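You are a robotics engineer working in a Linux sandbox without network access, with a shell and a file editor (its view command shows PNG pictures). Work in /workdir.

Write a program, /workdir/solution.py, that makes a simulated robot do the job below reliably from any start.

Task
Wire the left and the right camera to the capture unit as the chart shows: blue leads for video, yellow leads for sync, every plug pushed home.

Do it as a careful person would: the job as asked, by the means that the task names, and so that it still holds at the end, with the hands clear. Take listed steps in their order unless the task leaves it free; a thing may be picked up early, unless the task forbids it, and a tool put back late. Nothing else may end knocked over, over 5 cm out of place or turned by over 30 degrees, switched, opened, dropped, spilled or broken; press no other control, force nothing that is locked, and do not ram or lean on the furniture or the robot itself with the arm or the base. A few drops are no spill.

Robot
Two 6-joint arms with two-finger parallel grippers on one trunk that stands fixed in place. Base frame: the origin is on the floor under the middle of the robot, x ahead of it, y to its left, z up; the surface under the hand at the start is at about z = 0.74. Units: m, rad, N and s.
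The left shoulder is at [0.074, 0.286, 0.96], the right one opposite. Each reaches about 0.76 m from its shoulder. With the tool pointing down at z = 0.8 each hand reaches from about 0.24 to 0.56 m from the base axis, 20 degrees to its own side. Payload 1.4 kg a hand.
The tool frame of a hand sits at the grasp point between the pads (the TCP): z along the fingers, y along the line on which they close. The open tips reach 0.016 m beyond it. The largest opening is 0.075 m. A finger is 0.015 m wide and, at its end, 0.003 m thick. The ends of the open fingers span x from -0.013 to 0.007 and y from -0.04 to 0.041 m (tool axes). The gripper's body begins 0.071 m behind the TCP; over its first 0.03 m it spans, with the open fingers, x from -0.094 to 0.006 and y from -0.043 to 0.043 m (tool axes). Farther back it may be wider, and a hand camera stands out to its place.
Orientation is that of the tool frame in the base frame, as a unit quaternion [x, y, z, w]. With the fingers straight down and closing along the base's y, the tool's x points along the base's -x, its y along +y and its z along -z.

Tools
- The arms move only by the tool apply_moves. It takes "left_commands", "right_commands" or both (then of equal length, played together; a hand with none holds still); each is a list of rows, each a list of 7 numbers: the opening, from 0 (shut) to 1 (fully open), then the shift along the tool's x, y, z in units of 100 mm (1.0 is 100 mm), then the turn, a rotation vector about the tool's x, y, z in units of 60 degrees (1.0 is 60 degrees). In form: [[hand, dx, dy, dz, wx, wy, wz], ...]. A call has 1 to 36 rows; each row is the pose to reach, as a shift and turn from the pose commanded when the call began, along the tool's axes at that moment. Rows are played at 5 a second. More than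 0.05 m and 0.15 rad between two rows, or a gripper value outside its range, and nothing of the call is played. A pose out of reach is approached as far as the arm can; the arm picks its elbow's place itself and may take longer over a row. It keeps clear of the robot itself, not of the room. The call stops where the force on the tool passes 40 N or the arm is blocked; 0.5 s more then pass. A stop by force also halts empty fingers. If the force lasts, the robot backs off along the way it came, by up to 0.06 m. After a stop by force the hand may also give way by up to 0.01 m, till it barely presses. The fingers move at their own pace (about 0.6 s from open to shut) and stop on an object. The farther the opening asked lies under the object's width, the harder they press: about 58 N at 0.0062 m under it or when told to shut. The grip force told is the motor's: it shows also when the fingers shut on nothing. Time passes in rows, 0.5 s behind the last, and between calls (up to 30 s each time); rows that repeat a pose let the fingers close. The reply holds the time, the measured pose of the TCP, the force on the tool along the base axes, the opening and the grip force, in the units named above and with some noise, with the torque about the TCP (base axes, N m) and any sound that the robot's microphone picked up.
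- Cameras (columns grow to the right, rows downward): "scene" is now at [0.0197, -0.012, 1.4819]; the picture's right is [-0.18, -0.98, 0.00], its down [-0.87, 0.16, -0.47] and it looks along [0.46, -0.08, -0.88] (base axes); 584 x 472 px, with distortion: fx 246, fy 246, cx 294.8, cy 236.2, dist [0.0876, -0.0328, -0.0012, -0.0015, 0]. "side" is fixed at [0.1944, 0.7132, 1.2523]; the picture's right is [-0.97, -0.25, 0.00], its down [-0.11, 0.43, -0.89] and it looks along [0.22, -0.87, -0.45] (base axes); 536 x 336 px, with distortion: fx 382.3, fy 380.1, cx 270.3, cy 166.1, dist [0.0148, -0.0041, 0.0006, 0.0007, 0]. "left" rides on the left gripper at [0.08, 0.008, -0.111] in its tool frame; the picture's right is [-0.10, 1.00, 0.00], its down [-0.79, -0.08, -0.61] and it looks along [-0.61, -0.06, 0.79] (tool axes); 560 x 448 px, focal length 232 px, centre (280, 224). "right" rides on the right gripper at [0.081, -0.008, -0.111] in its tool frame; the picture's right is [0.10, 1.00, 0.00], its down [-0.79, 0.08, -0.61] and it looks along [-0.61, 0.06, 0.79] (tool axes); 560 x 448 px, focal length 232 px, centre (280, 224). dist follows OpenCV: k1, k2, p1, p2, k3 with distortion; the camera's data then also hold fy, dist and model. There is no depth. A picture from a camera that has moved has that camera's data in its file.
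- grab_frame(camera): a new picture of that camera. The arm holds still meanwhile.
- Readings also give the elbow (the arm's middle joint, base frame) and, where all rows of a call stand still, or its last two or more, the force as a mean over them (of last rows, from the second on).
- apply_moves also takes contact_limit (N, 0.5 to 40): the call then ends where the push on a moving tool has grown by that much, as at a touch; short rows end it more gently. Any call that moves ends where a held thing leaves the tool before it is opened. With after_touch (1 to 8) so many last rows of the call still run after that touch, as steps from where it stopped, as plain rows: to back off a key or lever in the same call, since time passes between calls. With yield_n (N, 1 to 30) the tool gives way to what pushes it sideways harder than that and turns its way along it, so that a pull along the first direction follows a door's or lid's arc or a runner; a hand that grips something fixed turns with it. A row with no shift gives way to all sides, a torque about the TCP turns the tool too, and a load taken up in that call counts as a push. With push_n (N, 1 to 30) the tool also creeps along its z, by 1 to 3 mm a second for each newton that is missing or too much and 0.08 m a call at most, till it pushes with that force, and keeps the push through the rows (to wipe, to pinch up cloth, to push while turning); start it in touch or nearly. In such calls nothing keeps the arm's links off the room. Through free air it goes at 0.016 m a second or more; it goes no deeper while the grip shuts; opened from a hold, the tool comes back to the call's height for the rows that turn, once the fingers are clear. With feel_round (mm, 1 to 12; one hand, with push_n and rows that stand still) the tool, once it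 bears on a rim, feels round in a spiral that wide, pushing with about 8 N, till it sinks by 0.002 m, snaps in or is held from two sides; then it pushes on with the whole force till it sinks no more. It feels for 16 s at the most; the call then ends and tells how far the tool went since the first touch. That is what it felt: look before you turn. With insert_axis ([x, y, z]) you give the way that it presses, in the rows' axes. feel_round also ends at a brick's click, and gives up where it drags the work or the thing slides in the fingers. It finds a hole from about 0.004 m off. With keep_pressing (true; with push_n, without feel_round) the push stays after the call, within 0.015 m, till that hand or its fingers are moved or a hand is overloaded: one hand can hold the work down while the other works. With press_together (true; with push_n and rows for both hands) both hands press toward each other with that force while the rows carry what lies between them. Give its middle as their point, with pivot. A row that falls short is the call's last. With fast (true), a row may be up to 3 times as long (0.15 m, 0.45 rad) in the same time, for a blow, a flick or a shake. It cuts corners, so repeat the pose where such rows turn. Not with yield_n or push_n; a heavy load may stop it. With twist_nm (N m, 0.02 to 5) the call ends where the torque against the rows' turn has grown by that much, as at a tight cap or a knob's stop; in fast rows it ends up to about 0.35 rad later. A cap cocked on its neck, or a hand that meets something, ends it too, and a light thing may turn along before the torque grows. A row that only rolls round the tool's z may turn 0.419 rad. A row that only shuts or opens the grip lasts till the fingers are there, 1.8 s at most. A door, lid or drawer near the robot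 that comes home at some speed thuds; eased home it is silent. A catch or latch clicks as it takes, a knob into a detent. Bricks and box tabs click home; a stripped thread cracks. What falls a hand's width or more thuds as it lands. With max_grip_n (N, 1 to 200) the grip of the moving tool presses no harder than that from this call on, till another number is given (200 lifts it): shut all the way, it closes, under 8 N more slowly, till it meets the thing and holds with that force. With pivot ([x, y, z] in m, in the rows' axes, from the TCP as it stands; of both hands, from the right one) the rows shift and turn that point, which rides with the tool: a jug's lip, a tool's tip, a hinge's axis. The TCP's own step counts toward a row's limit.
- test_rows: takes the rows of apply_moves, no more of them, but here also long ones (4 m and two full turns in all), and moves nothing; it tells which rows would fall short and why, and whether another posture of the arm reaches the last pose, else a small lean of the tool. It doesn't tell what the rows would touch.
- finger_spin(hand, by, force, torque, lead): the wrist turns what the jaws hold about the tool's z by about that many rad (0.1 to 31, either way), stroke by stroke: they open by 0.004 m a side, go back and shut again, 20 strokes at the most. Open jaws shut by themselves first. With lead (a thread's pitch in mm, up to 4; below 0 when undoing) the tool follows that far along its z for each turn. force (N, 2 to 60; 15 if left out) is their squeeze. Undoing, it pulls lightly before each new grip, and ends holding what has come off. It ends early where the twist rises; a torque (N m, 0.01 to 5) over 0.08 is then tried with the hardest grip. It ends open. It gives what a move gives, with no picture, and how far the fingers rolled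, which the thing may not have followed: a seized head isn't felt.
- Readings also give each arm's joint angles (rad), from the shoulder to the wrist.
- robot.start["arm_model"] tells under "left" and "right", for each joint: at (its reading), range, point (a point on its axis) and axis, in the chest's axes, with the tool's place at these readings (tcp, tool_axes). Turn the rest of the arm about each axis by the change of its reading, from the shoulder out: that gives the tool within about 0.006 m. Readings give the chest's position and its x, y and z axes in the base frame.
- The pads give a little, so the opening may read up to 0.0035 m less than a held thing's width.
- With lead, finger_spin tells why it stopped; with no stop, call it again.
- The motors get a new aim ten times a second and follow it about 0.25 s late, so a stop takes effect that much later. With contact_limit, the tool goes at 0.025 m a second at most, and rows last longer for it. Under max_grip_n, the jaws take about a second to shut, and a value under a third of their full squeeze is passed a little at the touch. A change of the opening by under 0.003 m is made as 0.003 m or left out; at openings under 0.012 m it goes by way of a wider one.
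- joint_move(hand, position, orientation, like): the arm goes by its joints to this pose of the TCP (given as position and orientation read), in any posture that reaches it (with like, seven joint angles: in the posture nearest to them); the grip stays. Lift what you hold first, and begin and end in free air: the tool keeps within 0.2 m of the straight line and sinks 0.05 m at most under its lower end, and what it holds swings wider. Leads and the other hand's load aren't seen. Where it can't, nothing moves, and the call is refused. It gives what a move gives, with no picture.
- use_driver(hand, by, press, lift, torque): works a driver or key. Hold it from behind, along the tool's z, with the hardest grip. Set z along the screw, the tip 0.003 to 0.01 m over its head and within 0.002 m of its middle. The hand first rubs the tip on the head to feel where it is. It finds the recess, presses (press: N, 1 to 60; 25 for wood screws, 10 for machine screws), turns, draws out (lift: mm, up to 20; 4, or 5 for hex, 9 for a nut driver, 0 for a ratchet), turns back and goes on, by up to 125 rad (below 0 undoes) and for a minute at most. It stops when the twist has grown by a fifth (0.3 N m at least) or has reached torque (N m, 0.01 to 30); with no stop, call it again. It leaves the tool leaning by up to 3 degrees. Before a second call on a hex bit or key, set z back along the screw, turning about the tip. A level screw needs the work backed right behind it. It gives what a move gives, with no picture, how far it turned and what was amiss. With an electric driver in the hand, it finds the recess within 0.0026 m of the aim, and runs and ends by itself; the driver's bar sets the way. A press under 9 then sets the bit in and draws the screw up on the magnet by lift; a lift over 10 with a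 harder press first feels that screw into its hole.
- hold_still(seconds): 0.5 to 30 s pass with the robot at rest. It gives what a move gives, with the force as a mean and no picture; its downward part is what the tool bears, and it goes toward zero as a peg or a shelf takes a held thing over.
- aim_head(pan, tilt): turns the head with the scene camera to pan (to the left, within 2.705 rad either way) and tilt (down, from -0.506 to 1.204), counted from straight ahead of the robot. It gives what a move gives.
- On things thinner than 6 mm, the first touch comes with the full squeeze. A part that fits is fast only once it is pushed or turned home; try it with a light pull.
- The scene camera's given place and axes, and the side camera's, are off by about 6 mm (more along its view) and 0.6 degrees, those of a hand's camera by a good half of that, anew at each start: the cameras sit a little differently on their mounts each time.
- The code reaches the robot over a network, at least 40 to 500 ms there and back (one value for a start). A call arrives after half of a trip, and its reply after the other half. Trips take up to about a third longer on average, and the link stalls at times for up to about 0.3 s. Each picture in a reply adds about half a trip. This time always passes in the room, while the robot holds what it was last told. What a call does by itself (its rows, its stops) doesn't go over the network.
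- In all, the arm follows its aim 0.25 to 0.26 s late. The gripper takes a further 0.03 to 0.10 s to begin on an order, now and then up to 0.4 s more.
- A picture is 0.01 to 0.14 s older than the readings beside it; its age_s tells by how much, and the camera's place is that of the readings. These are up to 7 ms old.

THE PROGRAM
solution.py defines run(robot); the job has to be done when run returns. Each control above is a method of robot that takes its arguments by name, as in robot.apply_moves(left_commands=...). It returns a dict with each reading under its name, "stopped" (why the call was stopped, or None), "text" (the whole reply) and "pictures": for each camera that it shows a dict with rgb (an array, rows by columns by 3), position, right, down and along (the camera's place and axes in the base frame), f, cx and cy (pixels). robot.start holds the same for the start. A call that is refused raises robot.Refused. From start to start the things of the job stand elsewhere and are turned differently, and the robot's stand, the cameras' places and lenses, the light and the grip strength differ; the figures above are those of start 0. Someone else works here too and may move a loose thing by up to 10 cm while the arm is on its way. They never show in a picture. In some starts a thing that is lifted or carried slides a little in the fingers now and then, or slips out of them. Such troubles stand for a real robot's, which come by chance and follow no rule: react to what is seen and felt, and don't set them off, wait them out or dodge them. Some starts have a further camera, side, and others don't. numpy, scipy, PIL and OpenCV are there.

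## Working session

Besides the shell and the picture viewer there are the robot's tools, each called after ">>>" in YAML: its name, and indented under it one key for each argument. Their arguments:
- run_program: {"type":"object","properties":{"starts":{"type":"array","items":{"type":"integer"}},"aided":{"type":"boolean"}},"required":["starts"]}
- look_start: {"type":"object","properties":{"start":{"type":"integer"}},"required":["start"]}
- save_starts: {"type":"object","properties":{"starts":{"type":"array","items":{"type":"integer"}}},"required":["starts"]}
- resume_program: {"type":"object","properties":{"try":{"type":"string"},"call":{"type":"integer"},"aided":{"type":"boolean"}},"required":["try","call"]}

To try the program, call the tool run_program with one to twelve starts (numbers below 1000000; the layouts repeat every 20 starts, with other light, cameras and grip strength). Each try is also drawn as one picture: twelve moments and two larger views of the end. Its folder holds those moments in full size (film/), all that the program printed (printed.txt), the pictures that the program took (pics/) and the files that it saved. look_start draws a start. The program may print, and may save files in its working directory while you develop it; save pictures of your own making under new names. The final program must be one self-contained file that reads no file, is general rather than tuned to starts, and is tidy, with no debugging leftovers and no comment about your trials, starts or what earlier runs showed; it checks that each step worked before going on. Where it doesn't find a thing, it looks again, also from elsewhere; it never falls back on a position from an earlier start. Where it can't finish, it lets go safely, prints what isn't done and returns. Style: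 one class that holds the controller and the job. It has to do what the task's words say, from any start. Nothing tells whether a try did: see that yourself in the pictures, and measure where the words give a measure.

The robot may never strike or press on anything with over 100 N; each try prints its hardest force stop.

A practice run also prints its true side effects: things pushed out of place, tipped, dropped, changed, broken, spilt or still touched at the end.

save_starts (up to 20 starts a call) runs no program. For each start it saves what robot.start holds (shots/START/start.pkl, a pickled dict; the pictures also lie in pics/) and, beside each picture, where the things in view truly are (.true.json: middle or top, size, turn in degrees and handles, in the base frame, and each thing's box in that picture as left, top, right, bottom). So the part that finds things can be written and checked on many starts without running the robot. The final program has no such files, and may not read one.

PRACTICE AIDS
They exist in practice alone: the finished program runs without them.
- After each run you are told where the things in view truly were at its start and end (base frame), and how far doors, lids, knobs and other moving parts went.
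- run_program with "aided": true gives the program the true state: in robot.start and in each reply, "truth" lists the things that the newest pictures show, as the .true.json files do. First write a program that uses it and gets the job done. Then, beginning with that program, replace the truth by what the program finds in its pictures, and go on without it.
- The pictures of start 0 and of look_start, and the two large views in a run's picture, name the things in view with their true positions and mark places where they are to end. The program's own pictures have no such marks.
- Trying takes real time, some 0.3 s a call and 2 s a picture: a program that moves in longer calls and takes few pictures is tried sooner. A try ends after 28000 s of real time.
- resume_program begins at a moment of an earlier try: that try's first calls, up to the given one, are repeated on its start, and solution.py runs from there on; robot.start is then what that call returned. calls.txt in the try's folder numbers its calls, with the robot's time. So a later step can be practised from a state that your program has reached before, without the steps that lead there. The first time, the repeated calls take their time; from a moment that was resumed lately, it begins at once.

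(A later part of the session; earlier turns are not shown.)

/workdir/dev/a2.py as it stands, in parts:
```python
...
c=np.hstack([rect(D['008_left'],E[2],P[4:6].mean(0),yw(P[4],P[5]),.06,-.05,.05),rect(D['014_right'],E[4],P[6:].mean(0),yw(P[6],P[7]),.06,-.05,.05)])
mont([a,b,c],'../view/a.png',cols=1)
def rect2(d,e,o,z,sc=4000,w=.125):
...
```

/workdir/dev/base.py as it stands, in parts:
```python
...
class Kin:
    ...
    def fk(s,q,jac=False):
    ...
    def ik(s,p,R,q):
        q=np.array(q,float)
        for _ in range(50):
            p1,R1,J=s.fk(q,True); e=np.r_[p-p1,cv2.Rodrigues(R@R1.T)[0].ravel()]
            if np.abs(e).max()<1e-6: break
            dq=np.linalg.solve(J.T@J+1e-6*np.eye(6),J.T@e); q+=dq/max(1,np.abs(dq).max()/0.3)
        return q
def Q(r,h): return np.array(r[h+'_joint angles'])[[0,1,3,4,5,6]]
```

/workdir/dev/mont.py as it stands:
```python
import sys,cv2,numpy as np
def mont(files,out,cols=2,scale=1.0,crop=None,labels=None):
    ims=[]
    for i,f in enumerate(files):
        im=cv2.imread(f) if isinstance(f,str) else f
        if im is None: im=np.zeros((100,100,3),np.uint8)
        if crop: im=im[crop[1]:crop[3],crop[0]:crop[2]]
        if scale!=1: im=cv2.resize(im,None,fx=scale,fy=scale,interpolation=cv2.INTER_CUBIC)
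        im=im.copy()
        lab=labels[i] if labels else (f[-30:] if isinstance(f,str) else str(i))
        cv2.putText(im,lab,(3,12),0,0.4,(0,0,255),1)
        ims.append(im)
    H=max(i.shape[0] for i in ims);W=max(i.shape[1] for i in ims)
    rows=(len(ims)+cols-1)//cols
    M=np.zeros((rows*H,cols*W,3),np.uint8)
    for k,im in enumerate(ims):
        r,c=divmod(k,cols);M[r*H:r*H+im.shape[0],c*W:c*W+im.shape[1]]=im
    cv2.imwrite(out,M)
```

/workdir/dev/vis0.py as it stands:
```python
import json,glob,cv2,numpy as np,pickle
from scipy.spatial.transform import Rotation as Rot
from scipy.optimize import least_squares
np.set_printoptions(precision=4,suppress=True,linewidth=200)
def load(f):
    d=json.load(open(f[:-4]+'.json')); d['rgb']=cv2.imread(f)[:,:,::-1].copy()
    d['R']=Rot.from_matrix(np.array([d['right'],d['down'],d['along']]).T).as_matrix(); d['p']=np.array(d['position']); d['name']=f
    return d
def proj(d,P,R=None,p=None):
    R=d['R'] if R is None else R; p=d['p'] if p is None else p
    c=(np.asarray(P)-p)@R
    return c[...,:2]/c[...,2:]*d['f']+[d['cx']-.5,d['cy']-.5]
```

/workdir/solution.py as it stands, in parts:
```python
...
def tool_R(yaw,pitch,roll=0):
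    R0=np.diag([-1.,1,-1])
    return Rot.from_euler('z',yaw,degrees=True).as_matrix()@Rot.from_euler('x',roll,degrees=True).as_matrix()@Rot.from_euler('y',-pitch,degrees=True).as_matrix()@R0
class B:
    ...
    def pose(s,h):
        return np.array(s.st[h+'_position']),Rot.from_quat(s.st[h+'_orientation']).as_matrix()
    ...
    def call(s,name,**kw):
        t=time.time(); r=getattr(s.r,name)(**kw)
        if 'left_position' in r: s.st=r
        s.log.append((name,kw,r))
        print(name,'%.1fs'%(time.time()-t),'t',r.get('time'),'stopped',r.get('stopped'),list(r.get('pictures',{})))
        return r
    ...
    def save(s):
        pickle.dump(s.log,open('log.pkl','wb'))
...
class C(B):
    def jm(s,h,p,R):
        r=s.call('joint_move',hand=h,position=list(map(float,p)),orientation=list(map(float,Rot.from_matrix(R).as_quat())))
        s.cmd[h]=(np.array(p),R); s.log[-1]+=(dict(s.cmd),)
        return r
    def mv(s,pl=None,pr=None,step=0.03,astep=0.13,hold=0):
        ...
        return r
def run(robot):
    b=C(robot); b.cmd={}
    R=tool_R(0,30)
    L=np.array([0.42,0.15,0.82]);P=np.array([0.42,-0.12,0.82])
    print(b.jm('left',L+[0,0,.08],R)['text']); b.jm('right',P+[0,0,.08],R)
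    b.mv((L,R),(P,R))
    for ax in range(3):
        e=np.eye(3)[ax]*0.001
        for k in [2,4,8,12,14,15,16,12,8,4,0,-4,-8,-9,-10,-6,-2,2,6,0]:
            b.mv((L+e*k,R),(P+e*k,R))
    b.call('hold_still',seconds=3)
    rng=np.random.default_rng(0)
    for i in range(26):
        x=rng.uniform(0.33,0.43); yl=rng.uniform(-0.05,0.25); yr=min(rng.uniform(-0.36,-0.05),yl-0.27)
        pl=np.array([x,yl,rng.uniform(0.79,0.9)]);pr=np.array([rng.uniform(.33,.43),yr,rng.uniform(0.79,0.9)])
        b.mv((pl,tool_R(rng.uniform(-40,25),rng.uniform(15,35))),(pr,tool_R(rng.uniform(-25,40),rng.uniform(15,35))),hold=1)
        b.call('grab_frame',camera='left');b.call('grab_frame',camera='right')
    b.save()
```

View /workdir/view/a.png

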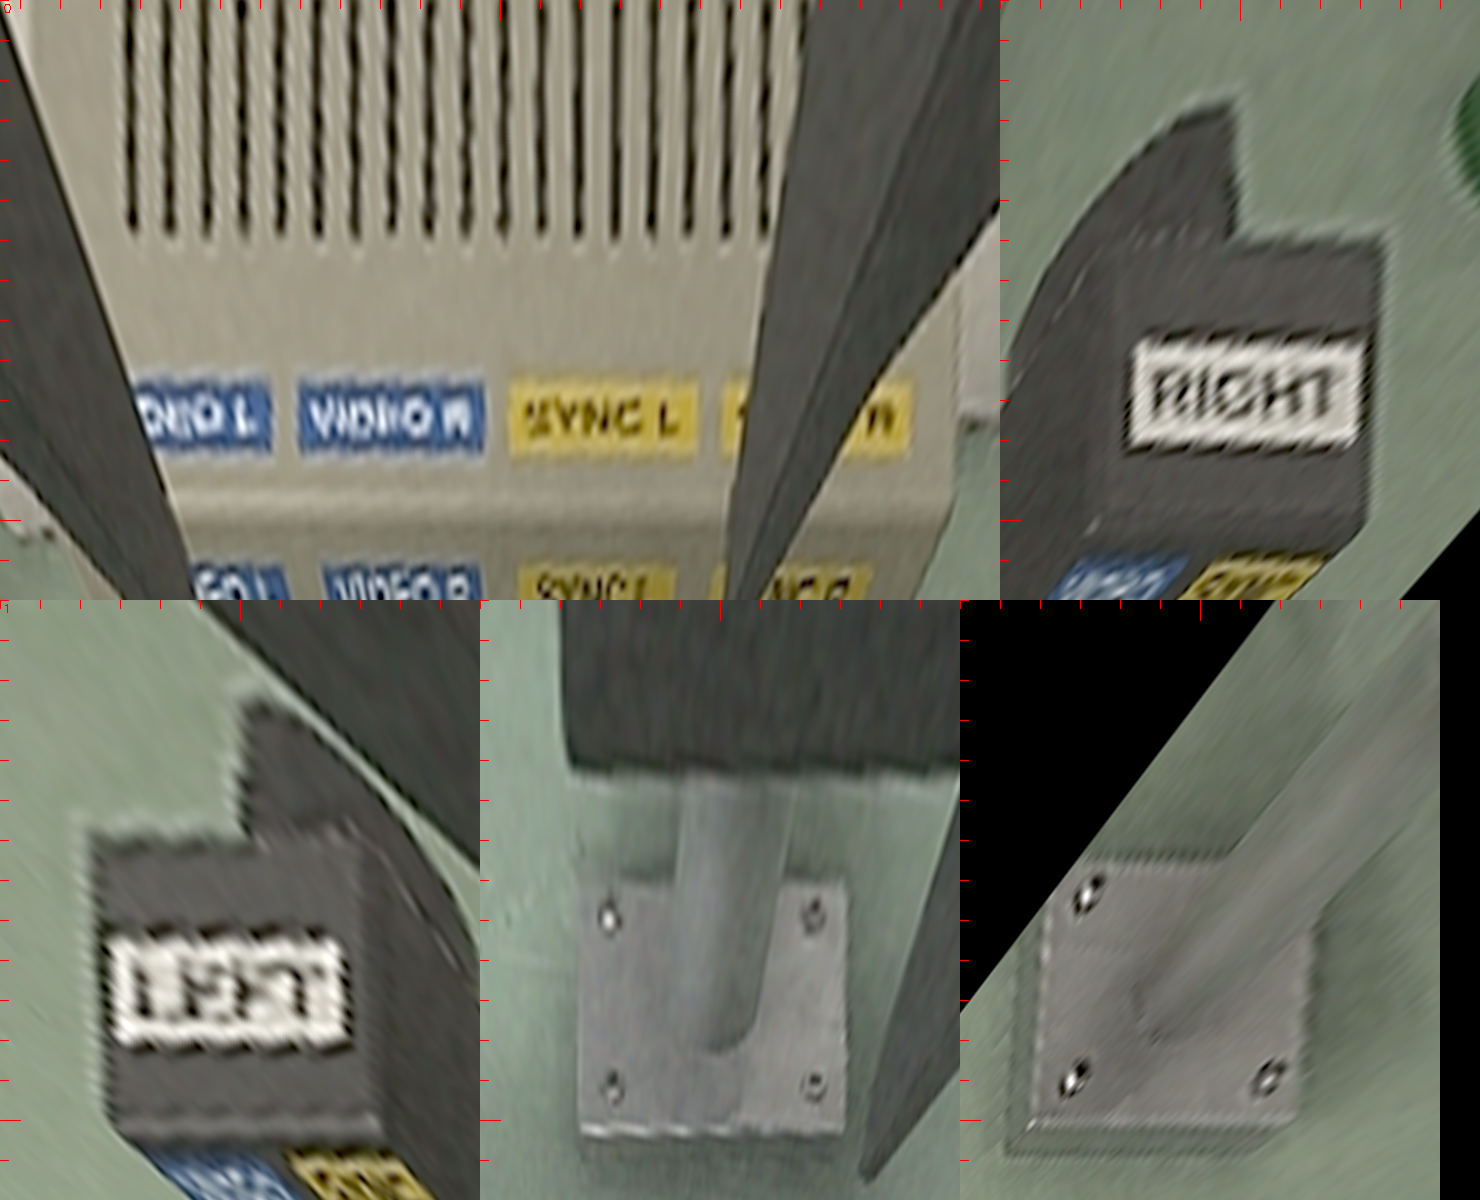

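```bash
cd /workdir/dev; cat > ba.py <<'E'
from vis0 import *
from mont import mont
import scipy.sparse as sp
fs=sorted(glob.glob('../runs/003_start0/pics/*.png'))[4:]+sorted(glob.glob('../runs/002_start0/pics/*.png'))[4:9]
D=[load(f) for f in fs]
M={}
for h in('left','right'):
    S=np.array([cv2.GaussianBlur(d['rgb'],(0,0),1).astype(float).mean(2) for d in D if h in d['name']])
    m=(np.percentile(S,35,axis=0)<75).astype(np.uint8)
    m=cv2.morphologyEx(m,cv2.MORPH_CLOSE,np.ones((9,9)));n,l=cv2.connectedComponents(m);m=(l==l[400,280]).astype(np.uint8)
    M[h]=cv2.dilate(m,np.ones((7,7)))
CH=np.array([[-1,0,1],[.5,.5,-1],[1/3,1/3,1/3],[-1/3,-1/3,-1/3],[.5,-1,.5]]) # blue yellow light dark notgreen
par=dict(us=.052,ulw=.021,ul0=.015,ul1=.025,ut=.032,utw=.023,ut0=.014,ut1=.032,pw=.054,p0=-.041,p1=-.031,sw=.0062,sh=.0043,sr=.002,
 cs=.018,clw=.015,cl0=.015,cl1=.025,ct=.030,ww=.029,w0=.018,w1=.044,cb=-.018,cw=.035,cd=.066,cz=.005,rw=.007,rh=.005,rr=.003,bz=-.05,b0=-.002,b1=.06,bw=.033,uw=.11,ub=-.048,lx=0.0)
X,Y,Z=np.eye(3)
def line(a,b,inward,normal,ch,n):
    t=(np.arange(n)+.5)/n; P=np.array(a)+t[:,None]*(np.array(b)-a); T=(np.array(b)-a)/np.linalg.norm(np.array(b)-a)
    return np.hstack([P,np.tile(np.r_[T,inward,normal,ch],(n,1))])
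def rect(c,u,v,a,b,ch,na,nb):
    n=np.cross(u,v);c=np.array(c);k=.85
    return [line(c+s*b*v-k*a*u,c+s*b*v+k*a*u,-s*v,n,ch,na) for s in(1,-1)]+[line(c+s*a*u-.7*b*v,c+s*a*u+.7*b*v,-s*u,n,ch,nb) for s in(1,-1)]
def circ(c,r,ch,n=8):
    a=np.arange(n)*2*np.pi/n;d=np.cos(a)[:,None]*Y+np.sin(a)[:,None]*Z
    return [np.hstack([c+r*d,np.cross(X,d),-d,np.tile(np.r_[-X,ch],(n,1))])]
def models(p):
    globals().update(p);U=[];C=[]
    for k in range(4):
        y=(1.5-k)*us;ch=k//2
        U+=rect([-lx,y,(ul0+ul1)/2],-Y,Z,ulw,(ul1-ul0)/2,ch,10,3)+rect([(ut0+ut1)/2,y,ut],-Y,X,utw,(ut1-ut0)/2,ch,8,3)
        U+=rect([0,y,0],-Y,Z,sw,sh,3,4,3) if k<2 else circ(np.array([0,y,0]),sr,3)
    U+=rect([-lx,0,(p0+p1)/2],-Y,Z,pw,(p1-p0)/2,3,20,3)
    for k,s in enumerate((1,-1)):
        C+=rect([-lx,s*cs,(cl0+cl1)/2],-Y,Z,clw,(cl1-cl0)/2,k,8,3)
        C+=[line([.002,s*cw,cb+.004],[.002,s*cw,ct-.004],-s*Y,s*Y*-1+.0*X,3,8),line([.004,s*cw,cb],[cd-.004,s*cw,cb],Z,s*Y,3,10)]
    C+=rect([(w0+w1)/2,0,ct],-Y,X,ww,(w1-w0)/2,2,10,5)+[line([0.001,-cw+.004,cb],[0.001,cw-.004,cb],Z,-X,3,14)]
    C+=rect([0,cs,0],-Y,Z,rw,rh,5,4,3)+circ(np.array([0,-cs,0]),rr,5)
    C+=[line([b0+.003,s*bw,bz],[b0+.035,s*bw,bz],-s*Y,-s*Y+.0*X,4,6) for s in(1,-1)]
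    C=np.vstack(C);C[:,2]+=cz
    return np.vstack(U),C
def world(p,dev):
    U,C=models(p);out=[]
    for m,(x,y,a) in zip((U,C,C),dev.reshape(3,3)):
        R=Rot.from_euler('z',a).as_matrix();m=m.copy()
        for k in range(4): m[:,3*k:3*k+3]=m[:,3*k:3*k+3]@R.T
        m[:,:3]+=[x,y,.788];out.append(m)
    return np.vstack(out),np.repeat([0,1,2],[len(U),len(C),len(C)])
def cam(d,e): return Rot.from_rotvec(e[3:]).as_matrix()@d['R'],d['p']+e[:3]
for d in D:
    f=d['rgb'].astype(np.float32);c=(f@CH.T).astype(np.float32);d['ch']=np.vstack([c[...,k] for k in(0,1,2,3,4,2)]);d['m']=M['left' if 'left' in d['name'] else 'right']
def measure(d,e,W,reach):
    R,p=cam(d,e);uv=proj(d,W[:,:3],R,p);t=proj(d,W[:,:3]+W[:,3:6]*1e-4,R,p)-uv;t/=np.linalg.norm(t,axis=1)[:,None]
    n=np.c_[-t[:,1],t[:,0]];n*=np.sign(((proj(d,W[:,:3]+W[:,6:9]*1e-4,R,p)-uv)*n).sum(1))[:,None]
    v=p-W[:,:3];ok=((v*W[:,9:12]).sum(1)/np.linalg.norm(v,axis=1)>np.where(W[:,12]>=3,0.05,0.25))&(-v@R[:,2]>.03)&(uv>8).all(1)&(uv<[551,439]).all(1)
    ix=np.where(ok)[0];ix=ix[d['m'][uv[ix,1].round().astype(int),uv[ix,0].round().astype(int)]==0]
    if not len(ix): return ix,np.zeros((0,2)),np.zeros((0,2)),np.zeros(0)
    s=np.arange(-reach-2.5,reach+2.51,.25);pr=0
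    for a in(-1,0,1):
        q=uv[ix,None]+s[:,None]*n[ix,None]+a*.7*t[ix,None];q[...,1]=np.clip(q[...,1],0,447)+448*W[ix,12:13]
        pr=pr+cv2.remap(d['ch'],q[...,0].astype(np.float32),q[...,1].astype(np.float32),cv2.INTER_CUBIC,borderMode=cv2.BORDER_REPLICATE)/3
    k=np.arange(-10,11)*.25;g=np.exp(-k**2/2/.7**2);k1=k*g/np.abs(k*g).sum()*2;k2=(1-k**2/.49)*g;k2-=k2.mean();k2/=np.abs(k2).sum()/2
    w=np.lib.stride_tricks.sliding_window_view(pr,21,axis=1);r=np.where(W[ix,12:13]==5,w@k2,w@k1);s=s[10:-10]
    j=(r*np.exp(-s**2/2/(reach*1.)**2)).argmax(1);i=np.arange(len(ix))
    for _ in range(4):
        j=np.clip(j,1,len(s)-2);j=j+np.argmax(np.c_[r[i,j-1],r[i,j],r[i,j+1]],1)-1
    good=(j>0)&(j<len(s)-1);j=np.clip(j,1,len(s)-2);a,b,c=r[i,j-1],r[i,j],r[i,j+1]
    off=s[j]+.25*.5*(a-c)/np.minimum(a-2*b+c,-1e-6);good&=b>6
    ix=ix[good];return ix,uv[ix]+off[good,None]*n[ix],n[ix],b[good]
dev=np.array([.483,-.11,-.017,.487,.128,.03,.478,-.347,-.06])
E=np.zeros((len(D),6))
def fit1(d,e,W,reaches):
    for reach in reaches:
        ix,q,n,b=measure(d,e,W,reach)
        if len(ix)<20: return e,0
        def res(e):
            r=((proj(d,W[ix,:3],*cam(d,e))-q)*n).sum(1);sc=reach*.2
            return np.r_[np.sign(r)*np.sqrt(np.log1p((r/sc)**2)),(e[:3]-[0,0,-.005])/.004,e[3:]/.03]
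        e=least_squares(res,e,x_scale=[.001]*3+[.003]*3,max_nfev=15).x
    r=res(e)[:-6];return e,(np.abs(r)<1.2).sum()
if __name__=='__main__':
    W,did=world(par,dev);ok=[]
    for i,d in enumerate(D):
        best=(None,-1)
        for rx in(-.035,0,.035):
          for ry in(-.04,0,.04):
            e,n=fit1(d,np.r_[0,0,-.008,rx,ry,0],W,[10,6,3,2])
            if n>best[1]: best=(e,n)
        E[i]=best[0];print(best[1],end=' ',flush=True)
    pickle.dump(E,open('E.pkl','wb'))
E
time python3 ba.py
cat > ba2.py <<'E'
from ba import *
import ba
E=pickle.load(open('E.pkl','rb'));keys=[k for k in par if k not in('us','uw','ub','cd','b0','b1','lx')];x=np.array([par[k] for k in keys])
def Wf(x,dev): return world({**par,**dict(zip(keys,x))},dev)[0]
for it,reach in enumerate([4,3,3,2,2,2,1.5,1.5,1.5,1.5]):
    W=Wf(x,dev);ms=[measure(d,e,W,reach) for d,e in zip(D,E)]
    for sub in range(3):
        W=Wf(x,dev);g=np.r_[x,dev];ng=len(g)
        dW=[]
        for k in range(ng):
            g2=g.copy();g2[k]+=1e-5;dW.append(Wf(g2[:-9],g2[-9:])[:,:3])
        N=ng+6*len(D);H=np.zeros((N,N));bb=np.zeros(N);allr=[]
        for i,(d,e,(ix,q,n,b)) in enumerate(zip(D,E,ms)):
            f=lambda P,e:((proj(d,P[ix],*cam(d,e))-q)*n).sum(1)
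            r=f(W[:,:3],e);J=np.array([(f(w,e)-r)/1e-5 for w in dW]+[(f(W[:,:3],e+1e-6*np.eye(6)[k])-r)/1e-6 for k in range(6)]).T
            w=1/(1+(r/(reach*.2))**2)/.5**2;id_=np.r_[np.arange(ng),ng+6*i+np.arange(6)]
            H[np.ix_(id_,id_)]+=J.T*w@J;bb[id_]+=J.T@(w*r);allr.append(r)
            pw_=1/np.array([.01]*3+[.05]*3)**2;H[id_[-6:],id_[-6:]]+=pw_;bb[id_[-6:]]+=pw_*e
        H[np.arange(ng),np.arange(ng)]+=1/.01**2
        dx=-np.linalg.solve(H,bb);x=x+dx[:ng-9];dev=dev+dx[ng-9:ng];E=E+dx[ng:].reshape(-1,6)
    print(it,sum(map(len,allr)),np.median(np.abs(np.concatenate(allr))))
print({k:round(v*1000,2) for k,v in zip(keys,x.tolist())});print(dev.reshape(3,3)*[1,1,57.3])
pickle.dump((E,dev,dict(zip(keys,x))),open('E2.pkl','wb'))
C=np.linalg.inv(H);sd=np.sqrt(np.diag(C))[ng:].reshape(-1,6)
np.set_printoptions(formatter={'float':'{:5.1f}'.format})
for h in('left','right'):
  for d,e,r in zip(D,E,allr):
    if h in d['name']: print(d['name'][-13:-4],len(r),'%.2f'%np.median(np.abs(r)),e[:3]*1000,np.degrees(e[3:]),end=' | ' if (D.index(d) if 0 else 0) else '\n')
ims=[]
for i in(1,2,14,26):
    d=D[i];im=cv2.resize(d['rgb'][:,:,::-1],None,fx=2,fy=2,interpolation=cv2.INTER_CUBIC);ix,q,n,b=ms[i]
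    for u,r in zip(proj(d,W[ix,:3],*cam(d,E[i])),allr[i]): cv2.circle(im,(int((u[0]*2+.5)*16),int((u[1]*2+.5)*16)),12,(0,255,0) if abs(r)<.6 else (0,0,255),-1,cv2.LINE_AA,4)
    ims.append(cv2.rotate(im,cv2.ROTATE_180)[230:650,:])
mont(ims,'../view/a.png',cols=1)
E
time python3 ba2.py
```

```text
57 245 151 156 143 130 168 80 182 187 111 114 214 226 106 155 253 157 201 267 223 166 63 80 225 95 204 84 74 201 241 91 146 114 33 91 208 172 125 81 57 149 235 62 127 177 196 144 104 160 223 167 222 109 152 123 83 0 10224 0.12198945847622647
1 10420 0.1117726790873817
2 10402 0.110647612119223
3 10372 0.10909933870963759
4 10380 0.10831293519040928
5 10382 0.10835799505664814
6 10341 0.10661044285027335
7 10345 0.10646975316617402
8 10344 0.10638051237821813
9 10346 0.10625675492071882
{'ulw': 21.0, 'ul0': 16.0, 'ul1': 26.05, 'ut': 35.45, 'utw': 23.18, 'ut0': 9.89, 'ut1': 27.23, 'pw': 54.94, 'p0': -42.46, 'p1': -31.5, 'sw': 6.55, 'sh': 4.47, 'sr': 2.07, 'cs': 18.06, 'clw': 14.75, 'cl0': 14.87, 'cl1': 25.29, 'ct': 30.58, 'ww': 28.25, 'w0': 18.91, 'w1': 42.08, 'cb': -18.86, 'cw': 35.68, 'cz': 4.83, 'rw': 6.83, 'rh': 4.89, 'rr': 2.49, 'bz': -55.16, 'bw': 34.86}
[[ 0.4825 -0.1126 -0.9082]
 [ 0.4866  0.1276 -0.8237]
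 [ 0.4792 -0.3529 -0.9897]]
/077_left 62 0.14 [  2.4  12.0   1.6] [  0.6   1.8  -0.9]
/080_left 172 0.12 [  2.4   4.2  -9.9] [  1.1  -0.7   0.8]
/084_left 154 0.14 [  3.1   5.4 -10.5] [  1.0  -1.0   0.7]
/087_left 207 0.09 [  0.7   1.3  -7.0] [  0.9  -0.2   0.9]
/091_left 230 0.10 [  1.4   2.2  -5.7] [  1.1  -0.2   1.3]
/094_left 138 0.11 [  1.8   3.8  -7.2] [  0.9  -0.4   0.9]
/098_left 276 0.10 [  1.1   2.8  -8.3] [  1.1  -0.4   1.3]
/102_left 123 0.08 [  2.2   0.3  -4.9] [  0.1   0.1   0.9]
/105_left 311 0.09 [  2.0   2.5  -6.1] [  0.6  -0.3   1.0]
/109_left 200 0.15 [  1.1  -1.8  -4.6] [  0.1   0.6   1.1]
/112_left 301 0.10 [  1.3   2.6  -6.8] [  0.8  -0.2   1.0]
/116_left 104 0.13 [  3.1   3.3  -9.6] [  1.6  -0.6   1.0]
/119_left 278 0.12 [  1.7   2.3  -8.2] [  1.3  -0.5   0.7]
/123_left 253 0.10 [  2.1   1.8  -6.5] [  0.9  -0.1   0.7]
/126_left 85 0.06 [  0.0   1.3  -4.7] [  0.8   0.2   1.0]
/130_left 293 0.12 [  3.0   4.2  -8.5] [  1.2  -0.7   1.0]
/133_left 179 0.09 [  0.4   0.7  -5.8] [  1.0   0.0   0.9]
/137_left 41 0.06 [  3.7   1.9  -4.2] [ -0.0   0.1   0.8]
/140_left 287 0.08 [  1.3   1.8  -6.1] [  0.8  -0.0   1.1]
/143_left 129 0.12 [ 10.8   1.3   0.6] [  0.9   2.1   0.0]
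/147_left 86 0.22 [ -9.2  -7.8 -16.3] [  1.7  -3.2   2.1]
/150_left 286 0.13 [  1.6   2.5  -8.3] [  1.1  -0.5   0.7]
/154_left 197 0.11 [  0.9   0.4  -7.6] [  1.3  -0.5   0.9]
/157_left 248 0.12 [  0.7   0.3  -5.3] [  0.9   0.2   1.0]
/160_left 110 0.07 [  1.2   1.3  -5.1] [  0.2   0.1   0.8]
/164_left 270 0.11 [  3.1   3.7  -8.6] [  1.2  -0.6   0.9]
/008_left 179 0.12 [  2.8   3.1  -5.3] [  0.5  -0.0   0.9]
078_right 284 0.11 [ -4.5   1.0  -3.2] [  0.8   2.6   0.5]
081_right 184 0.10 [ -2.6  -1.4   0.0] [  0.8   2.8   0.4]
085_right 149 0.15 [ -3.7  -1.9  -2.4] [  0.2   2.7   0.0]
088_right 88 0.13 [ -3.7   0.6  -2.2] [  0.6   2.2   0.2]
092_right 217 0.09 [ -2.0  -2.9  -2.3] [ -0.7   3.3   0.4]
095_right 122 0.10 [  0.5  -1.0   1.3] [  0.1   3.1   0.4]
099_right 256 0.10 [ -2.2   1.5   0.0] [  0.9   2.8   0.3]
103_right 202 0.11 [ -1.8  -3.6  -1.4] [ -0.5   2.5   0.1]
106_right 185 0.08 [ -0.9  -3.8  -2.2] [ -0.9   3.3   0.3]
110_right 302 0.17 [ -6.2   1.2  -3.0] [  0.9   2.0   0.3]
113_right 203 0.09 [ -1.7  -2.4  -1.6] [ -0.3   3.3   0.4]
117_right 89 0.12 [ -4.3   0.3  -2.6] [  0.5   1.8   0.2]
120_right 119 0.09 [  1.9  -4.3  -0.1] [ -0.6   3.3   0.5]
124_right 83 0.07 [  0.1  -4.4  -2.3] [ -1.4   2.5  -0.0]
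127_right 281 0.09 [  0.3  -5.2  -2.8] [ -1.7   3.0   0.4]
131_right 104 0.14 [ -1.0   2.9  -2.2] [  0.9   2.3   0.4]
134_right 154 0.10 [ -1.1  -4.5  -1.6] [ -0.4   2.6   0.3]
138_right 132 0.14 [ -3.6  -1.0  -3.3] [ -0.1   2.5   0.4]
141_right 197 0.09 [ -3.1   0.0  -1.2] [  0.7   2.5   0.7]
144_right 96 0.12 [ -2.1  -4.2  -1.4] [ -0.9   2.6  -0.0]
148_right 192 0.09 [ -2.8  -1.1  -1.7] [ -0.0   3.0   0.8]
151_right 62 0.13 [  0.6   3.8  -6.8] [  1.3   1.9   0.7]
155_right 194 0.10 [ -2.4  -1.2  -2.3] [  1.1   2.5   0.4]
158_right 177 0.13 [ -2.0  -3.4  -4.1] [ -1.2   2.7   0.5]
161_right 207 0.11 [  2.1  -6.8  -3.0] [ -1.8   3.3   0.3]
165_right 216 0.15 [ -2.2  -2.0  -2.5] [ -0.7   2.9   0.5]
003_right 284 0.12 [  1.8  -5.8  -2.4] [ -2.2   2.9   0.5]
006_right 136 0.12 [  0.9  -6.0  -3.0] [ -1.8   3.0   0.7]
010_right 138 0.10 [ -3.5  -1.6  -2.7] [  0.3   3.0   0.4]
014_right 94 0.16 [  2.4  -0.3  -3.1] [  0.5   2.6  -0.5]
real	0m14.148s
user	0m13.779s
sys	0m0.472s

real	0m5.883s
user	0m10.099s
sys	0m0.120s
```

View /workdir/view/a.png

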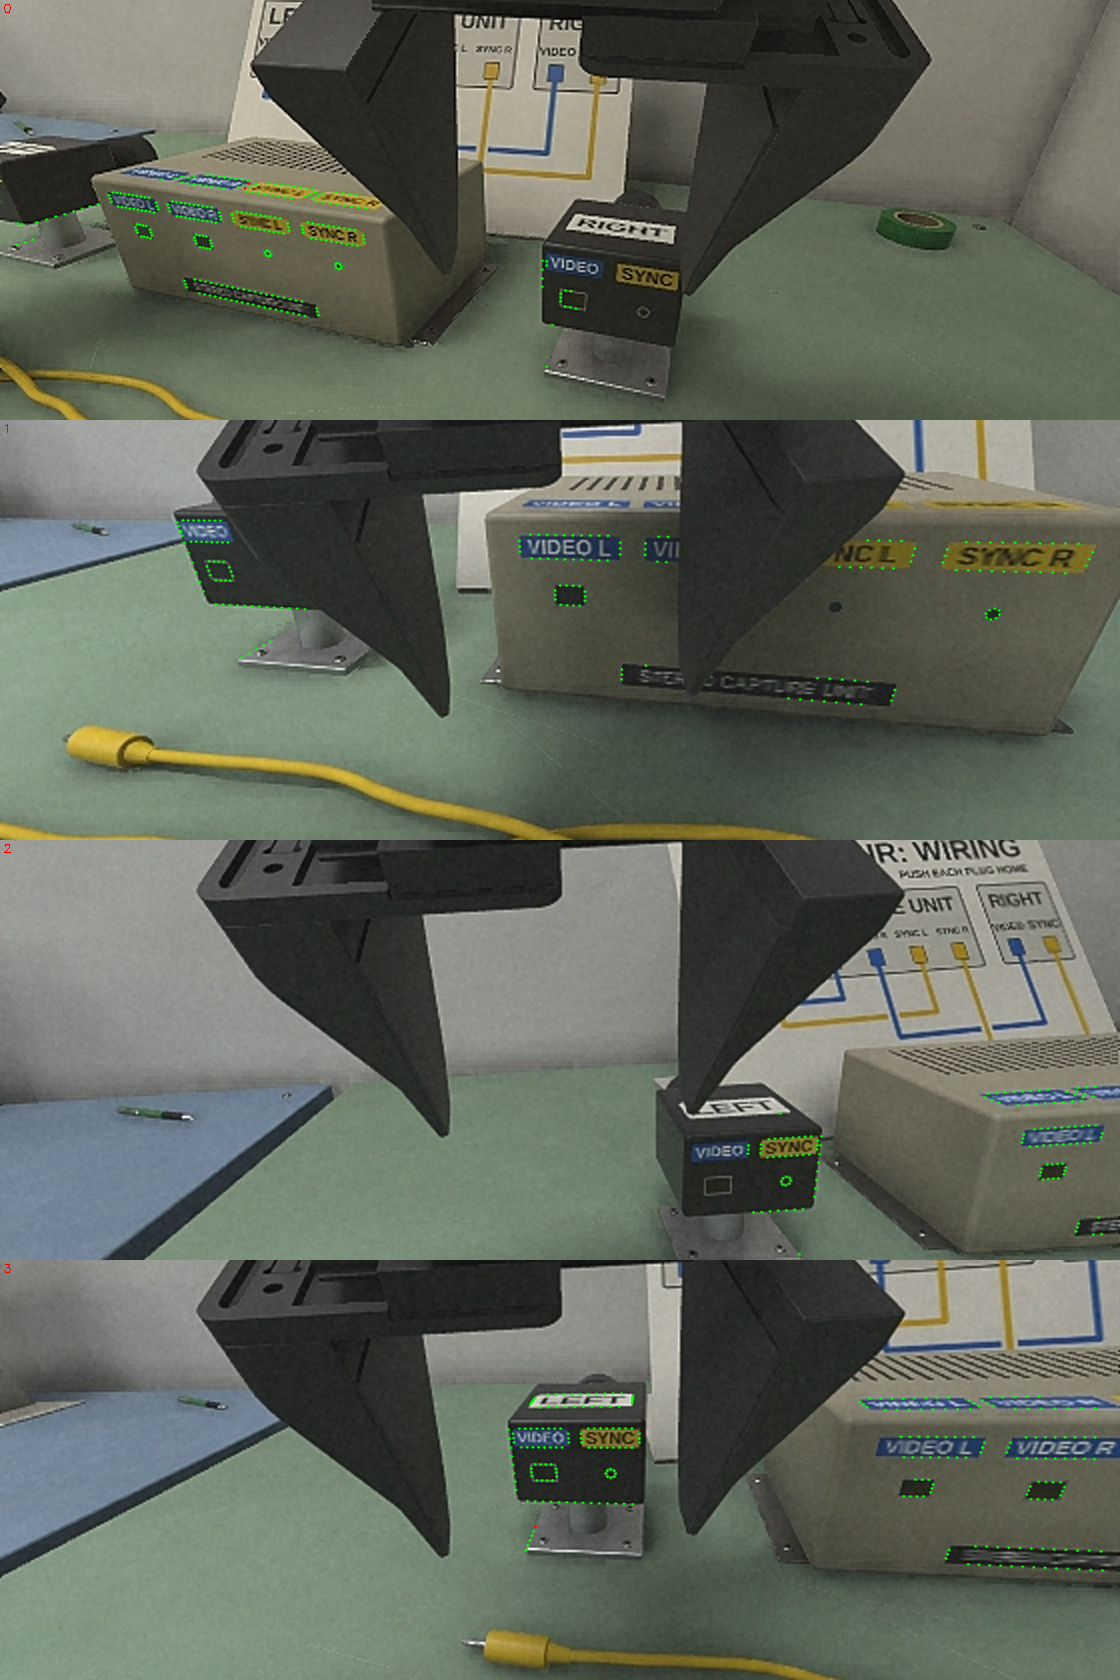

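```bash
cd /workdir/dev; cat > a3.py <<'E'
from ba import *
from base import Kin,Q
E,dev,p=pickle.load(open('E2.pkl','rb'))
W,_=world({**par,**p},dev);W[:,2]+=.002
st=pickle.load(open('../shots/0/start.pkl','rb'));log=pickle.load(open('../runs/003_start0/log.pkl','rb'))
K={h:Kin(st,h) for h in('left','right')}
S=[];last=None;k=0;prev=None
for e in log:
    if e[0]=='apply_moves': prev=last;last=e
    if e[0]=='grab_frame':
        h=e[1]['camera'];d=D[k];assert h in d['name'];ee=E[k].copy();ee[2]+=.002;k+=1
        ix,q,n,b=measure(d,ee,W,1.5)
        if len(ix)<130: continue
        f=lambda e:((proj(d,W[ix,:3],*cam(d,e))-q)*n).sum(1)
        r=f(ee);J=np.array([(f(ee+1e-6*np.eye(6)[j])-r)/1e-6 for j in range(6)]).T
        C=np.linalg.inv(J.T@J/.4**2)
        qr=Q(last[2],h);qc=K[h].ik(*last[3][h],qr);pr=np.array(last[2][h+'_position']);Rr=Rot.from_quat(last[2][h+'_orientation']).as_matrix()
        S.append(dict(h=h,q=qr,dq=qc-qr,e=ee,C=C,d=d,pr=pr,Rr=Rr,dirn=np.sign(qr-Q(prev[2],h))))
        
for h in K:
    s=[a for a in S if a['h']==h];kin=K[h]
    print(h,'mount',np.array([a['Rr'].T@(a['d']['p']-a['pr']) for a in s]).mean(0),np.array([a['Rr'].T@(a['d']['p']-a['pr']) for a in s]).std(0))
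    def design(a,opt):
        p,R,J=kin.fk(a['q'],True);c=a['d']['p'];J=J.copy();Jc=J.copy();Jc[:3]+=np.cross(J[3:].T,c-p).T
        cols=[Jc*.02,np.kron(np.eye(2),R)*np.r_[[.003]*3,[.006]*3]]
        tau=J[2]+np.cross(J[3:].T,-R[:,2]*.1)[:,2]
        if 'g' in opt: cols.append(Jc*tau*.1)
        if 'b' in opt: cols.append(Jc*a['dirn']*.01)
        if 'f' in opt: cols.append(Jc*a['dq']*.3)
        if 's' in opt: cols.append(Jc*(a['q']-np.mean([b['q'] for b in s],0))*.02)
        if 'w' in opt: cols.append(np.block([[np.eye(3)*.003,-np.cross(np.eye(3),c-[.06,0,.9]).T*.005*-1],[np.zeros((3,3)),np.eye(3)*.005]]))
        return np.hstack(cols)
    for opt in('','w','wg','wb','wf','ws','wgb','wgbs'):
        A=[design(a,opt) for a in s];H=np.eye(A[0].shape[1]);b=0
        for a,Ai in zip(s,A):
            Wi=np.linalg.inv(a['C']+np.diag([.0003]*3+[.001]*3)**2);H=H+Ai.T@Wi@Ai;b=b+Ai.T@Wi@a['e']
        x=np.linalg.solve(H,b);r=np.array([a['e']-Ai@x for a,Ai in zip(s,A)])
        print(opt,len(s),r[:,:3].std(0)*1000,np.degrees(r[:,3:].std(0)))
        if opt in('w','wgb'): print(np.round(x.reshape(-1,6),2))
print(np.mean([np.sqrt(np.diag(a['C'])) for a in S],0)*[1000,1000,1000,57,57,57])
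E
python3 a3.py
```

```text
left mount [ 0.0799  0.0078 -0.1107] [0.0002 0.0005 0.0003]
 18 [0.797  1.0669 0.8048] [0.1754 0.1337 0.1218]
w 18 [0.5263 0.8035 0.5757] [0.07  0.127 0.139]
[[ 0.31  0.75  0.93 -0.28  0.6   1.12]
 [-0.81  0.34 -0.34 -0.3   0.17 -0.47]
 [ 1.63  0.83 -0.95  0.17 -4.17 -0.89]]
wg 18 [0.5187 0.7863 0.5771] [0.067  0.1293 0.1354]
wb 18 [0.2427 0.3009 0.4823] [0.0519 0.1254 0.0524]
wf 18 [0.3142 0.4258 0.4775] [0.052  0.1152 0.0778]
ws 18 [0.4985 0.7141 0.5153] [0.0667 0.1237 0.1144]
wgb 18 [0.2295 0.268  0.4615] [0.0447 0.1127 0.0545]
[[ 0.5   0.44  0.4   0.05  0.6   1.22]
 [-0.94  0.29 -0.25 -0.62 -0.15 -0.46]
 [ 0.   -0.19 -0.05 -0.57 -1.33  0.07]
 [-0.31 -0.12 -0.02 -0.07 -0.24 -0.16]
 [ 1.43  1.45 -1.4   0.06 -3.75 -0.84]]
wgbs 18 [0.2085 0.2654 0.4653] [0.0418 0.1161 0.0334]
right mount [ 0.081  -0.0076 -0.1114] [0.0002 0.0005 0.0003]
 18 [0.9605 1.2561 1.3453] [0.2119 0.1558 0.1656]
w 18 [0.5587 0.6669 0.4985] [0.115  0.1022 0.1555]
[[-1.46  0.42  0.43  2.25 -1.24 -1.01]
 [-0.07  0.5  -0.99 -0.12  1.22 -0.5 ]
 [ 2.53  1.4  -2.35 -1.19 -3.74  0.9 ]]
wg 18 [0.5641 0.6229 0.5344] [0.1197 0.119  0.1519]
wb 18 [0.5229 0.1893 0.4877] [0.0554 0.1128 0.0438]
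wf 18 [0.5016 0.2849 0.4493] [0.0585 0.1088 0.0695]
ws 18 [0.5917 0.6465 0.5485] [0.1182 0.1137 0.1438]
wgb 18 [0.5289 0.1899 0.4995] [0.0538 0.1179 0.0424]
[[-1.33  0.54 -0.1   2.33 -1.1  -1.03]
 [ 0.09  0.54 -0.29 -0.26  0.72 -0.47]
 [ 0.   -0.26  0.04 -0.96  0.54 -0.11]
 [-0.3  -0.19  0.02  0.03 -0.33 -0.17]
 [ 1.76  1.3  -1.52 -0.84 -3.71  0.55]]
wgbs 18 [0.5217 0.1825 0.4822] [0.0526 0.1084 0.0386]
[0.4355 0.404  0.6095 0.037  0.156  0.0696]
```

```bash
cd /workdir/dev; cat > a4.py <<'E'
from base import *
st=pickle.load(open('../shots/0/start.pkl','rb'))
log=pickle.load(open('../runs/003_start0/log.pkl','rb'))
for h in('left','right'):
    k=Kin(st,h);A=[];Y=[];DQ=[];JJ=[]
    for i,e in enumerate(log):
        if len(e)<4 or h not in e[3] or i<3: continue
        r=e[2];p,R=e[3][h];q=Q(r,h);_,_,J=k.fk(q,True);dq=k.ik(p,R,q)-q
        DQ.append(dq);JJ.append(J);Y.append(np.r_[r[h+'_contact_force'],r[h+'_torque']])
    DQ,JJ,Y=map(np.array,(DQ,JJ,Y))
    print(h,'direct');X=np.c_[DQ,np.ones(len(DQ))][:60];c=np.linalg.lstsq(X,Y[:60],rcond=None)[0];print(c.T,(Y[:60]-X@c).std(0))
    print('inv',np.linalg.inv(JJ[0].T));print('pinv',np.linalg.pinv(JJ[0][:3].T))
    for lam in(0,.01,.03,.1,.3,1):
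      for L in (1,):
        Ms=[np.linalg.solve(J@J.T+np.diag([0,0,0,1,1,1])*lam,J) for J in JJ]
        X=np.vstack([np.c_[(M*dq)[:3],M[:3]] for M,dq in zip(Ms,DQ)]);y=Y[:,:3].ravel();c=np.linalg.lstsq(X,y,rcond=None)[0];print(lam,c[:6],(y-X@c).std())
import glob
for i in range(0,20,3):
    d=pickle.load(open(f'../shots/{i}/start.pkl','rb'))
    for h in('left','right'):
        R=Rot.from_quat(d[h+'_orientation']).as_matrix();p=d['pictures'][h];print(i,h,R.T@(p['position']-d[h+'_position']),R.T@p['along'],R.T@p['right'],end='   ')
    print()
E
python3 a4.py
```

```text
left direct
[[ 22.2566 -70.1718  99.0225  -2.4166  15.0692   9.1075  -0.4237]
 [ 48.3941  37.1491 -54.2308   7.0969   2.1678   0.0846   0.044 ]
 [  7.6816  58.0018  34.4213 -11.6518  -1.5716 -21.4366   0.0363]
 [ -0.6273   0.268    0.5204  -0.9446  -1.963    1.4607  -0.0004]
 [  0.8719   0.2146  -0.1153  -2.7437   1.3882  -1.2155  -0.0042]
 [  0.3797   0.2467   0.0399  -0.2391  -1.5835  -2.344    0.0055]] [0.5738 0.495  0.4862 0.0186 0.0184 0.0202]
inv [[-1.2259  2.8528 -4.0836  1.0119 -0.5723 -1.1059]
 [-2.5837 -1.4262  2.1382 -1.1733 -1.2063 -2.331 ]
 [-0.     -2.3091 -1.5601  3.8691 -0.     -0.    ]
 [ 0.429   0.273  -0.4825  0.6296  0.9993 -0.0432]
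 [-0.2036  0.4921 -1.0833  1.4987 -0.4741  0.0205]
 [ 0.1197  0.0769 -0.1449  0.2679  0.5228  1.0102]]
pinv [[-0.9835  1.8134 -1.8471 -1.9757  0.2836  0.0909]
 [-1.9117 -0.718   0.7718  0.8118  0.8664 -0.2718]
 [ 0.076  -3.1788  0.2936  1.3138  0.1436 -0.1478]]
0 [-11.2344 -24.1997 -23.0115  -3.0108   3.8965 -11.3701] 0.5671488129202771
0.01 [-11.9253 -24.3693 -24.1099  -3.2708   3.5255 -11.3126] 0.5635836506599519
0.03 [-12.9228 -24.5873 -26.2755  -3.5555   1.9465 -11.24  ] 0.5587744557119083
0.1 [-13.4244 -24.6258 -32.4504  -4.8709  -3.9923 -12.413 ] 0.575202807888006
0.3 [-14.7321 -23.6647 -44.4141  -8.6662 -23.1089 -15.3156] 0.6435441229492321
1 [-18.0188 -21.4534 -64.3458 -13.6292 -21.5891 -28.2275] 0.7844939442392366
right direct
[[  12.35    -61.449   106.1434   -4.2605  -10.796    32.5124   -0.1285]
 [-155.8335  -36.0948   72.825     2.0346  -32.7904   93.5674    0.0605]
 [  24.66     60.3952   33.1753  -10.8945   29.8025  -42.8918   -0.041 ]
 [   0.9287   -0.0925   -0.2401    1.4324    2.8185   -2.7569    0.004 ]
 [  -2.6211   -0.0979   -0.4979   -3.2676   -0.2601    3.1343   -0.0042]
 [   1.2433   -0.1459   -0.1085   -0.248     2.9567    0.3616   -0.0086]] [0.5575 0.475  0.5869 0.0198 0.018  0.0179]
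inv [[-1.3678  2.7215 -4.018   1.0045 -0.6215 -1.253 ]
 [ 2.3894  1.6497 -2.547   1.4074  1.0856  2.1888]
 [-0.     -2.2055 -1.5294  3.7349 -0.     -0.    ]
 [-0.3965 -0.3228  0.5732 -0.7375 -0.9533  0.0423]
 [-0.227   0.4777 -1.0717  1.4675 -0.5457  0.0242]
 [-0.1108 -0.0962  0.1822 -0.3231 -0.5047 -1.0175]]
pinv [[-1.1157  1.6918 -1.7853 -1.9156  0.304   0.0993]
 [ 1.791   0.7971 -0.8918 -0.9401 -0.8118  0.2711]
 [ 0.0855 -3.0489  0.2778  1.2746  0.1706 -0.1606]]
0 [-31.1248 -23.8156 -22.8256  -2.7581 -25.2056  10.2001] 0.6077674300596918
0.01 [-31.2003 -23.9336 -23.5923  -2.9021 -25.928   10.1412] 0.6061457076480303
0.03 [-31.1987 -24.1034 -25.0602  -3.2248 -27.6222  10.0182] 0.6051091140984461
0.1 [-30.8715 -24.2426 -29.5619  -4.2446 -34.8389   9.261 ] 0.6148915962605775
0.3 [-29.0118 -23.5967 -39.104   -7.0107 -61.9686   2.8484] 0.6596479694679946
1 [-25.8589 -21.8891 -55.6634 -12.4365 -21.5315 -16.2322] 0.7514475451994507
0 left [ 0.0801  0.0075 -0.1111] [-0.6092 -0.0564  0.791 ] [-0.0958  0.9954 -0.0027]   0 right [ 0.0813 -0.008  -0.1109] [-0.6087  0.0613  0.7911] [ 0.0986  0.9951 -0.0014]   
3 left [ 0.0814  0.0079 -0.1112] [-0.6098 -0.059   0.7904] [-0.0976  0.9952 -0.001 ]   3 right [ 0.0795 -0.0074 -0.1111] [-0.6087  0.059   0.7912] [0.0966 0.9953 0.0003]   
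6 left [ 0.0799  0.0087 -0.1112] [-0.609  -0.0592  0.7909] [-0.0974  0.9952 -0.0004]   6 right [ 0.0808 -0.0089 -0.1111] [-0.6096  0.0608  0.7904] [ 0.0971  0.9953 -0.0017]   
9 left [ 0.0793  0.0073 -0.111 ] [-0.6088 -0.0599  0.791 ] [-0.0969  0.9954  0.0007]   9 right [ 0.0814 -0.0079 -0.1112] [-0.6083  0.0597  0.7914] [0.0988 0.9951 0.0009]   
12 left [ 0.0796  0.0067 -0.1084] [-0.6103 -0.06    0.7899] [-0.0979  0.9952 -0.0001]   12 right [ 0.0795 -0.0065 -0.1112] [-0.6104  0.058   0.7899] [0.0962 0.9953 0.0012]   
15 left [ 0.0793  0.0081 -0.111 ] [-0.6092 -0.0593  0.7909] [-0.0987  0.9951 -0.0013]   15 right [ 0.0813 -0.0086 -0.1108] [-0.6087  0.0606  0.7911] [ 0.0975  0.9953 -0.0012]   
18 left [ 0.0811  0.0086 -0.1115] [-0.6085 -0.0604  0.7912] [-0.0976  0.9953  0.001 ]   18 right [ 0.0793 -0.008  -0.1112] [-0.6103  0.0608  0.7898] [ 0.0981  0.9953 -0.0008]   
```

```bash
cd /workdir; python3 - <<'E'
s=open('solution.py').read()
s=s[:s.index('def run(robot)')]
open('dev/base2.py','w').write(s)
s+='''
def run(robot):
    b=C(robot); b.cmd={}; h='right'; K=Kin(robot.start,h)
    R=tool_R(0,30); b.g[h]=0.2
    P=np.array([0.44,-0.11,0.785])
    b.jm('left',np.array([0.3,0.3,0.95]),R); b.jm('right',P+[0,0,.08],R)
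    def show(r,txt=False):
        q=Q(r,h);p,Rr=b.pose(h)
        print('  cmd',b.cmd[h][0],'p',p,'rot',np.degrees(Rot.from_matrix(Rr@R.T).as_rotvec()).round(1),'F',r[h+'_contact_force'],r[h+'_torque'],'dq',((K.ik(*b.cmd[h],q)-q)*1000).round())
        if txt: print([l for l in r['text'].split('\\n') if not l.startswith(('left','right_','chest','head'))])
    show(b.mv(None,(P,R)))
    b.call('grab_frame',camera=h)
    for k in (20,30,40,50,60,75,90,60,30,0):
        r=b.mv(None,(P+[k/1000,0,0],R),hold=3);show(r)
        if r['stopped']: break
    ax=(R.T@[1,0,0]).tolist()
    show(b.mv(None,(P+[.02,0,0],R),hold=1))
    r=b.call('apply_moves',right_commands=[[0.2,0,0,0,0,0,0]]*15,push_n=12,insert_axis=ax);show(r,1)
    r=b.call('hold_still',seconds=1);show(r)
    show(b.mv(None,(P,R),hold=1))
    r=b.call('apply_moves',right_commands=[[0.2,*(np.array(ax)*.1*k),0,0,0] for k in range(1,9)],contact_limit=6);show(r,1)
    r=b.call('hold_still',seconds=1);show(r)
    r=b.call('apply_moves',right_commands=[[0.2,*(np.array(ax)*-.3),0,0,0]]*2);show(r,1)
    b.jm('right',P,R);show(b.mv(None,(P+[.025,0,0],R),hold=1))
    r=b.call('apply_moves',right_commands=[[0.2,0,0,0,0,0,0]]*15,push_n=15,insert_axis=ax,feel_round=3);show(r,1)
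    r=b.call('hold_still',seconds=1);show(r)
    r=b.call('apply_moves',right_commands=[[0.2,*(np.array(ax)*-.3),0,0,0]]*2);show(r,1)
    b.save()
'''
open('solution.py','w').write(s)
E
```

```text
(no output)
```

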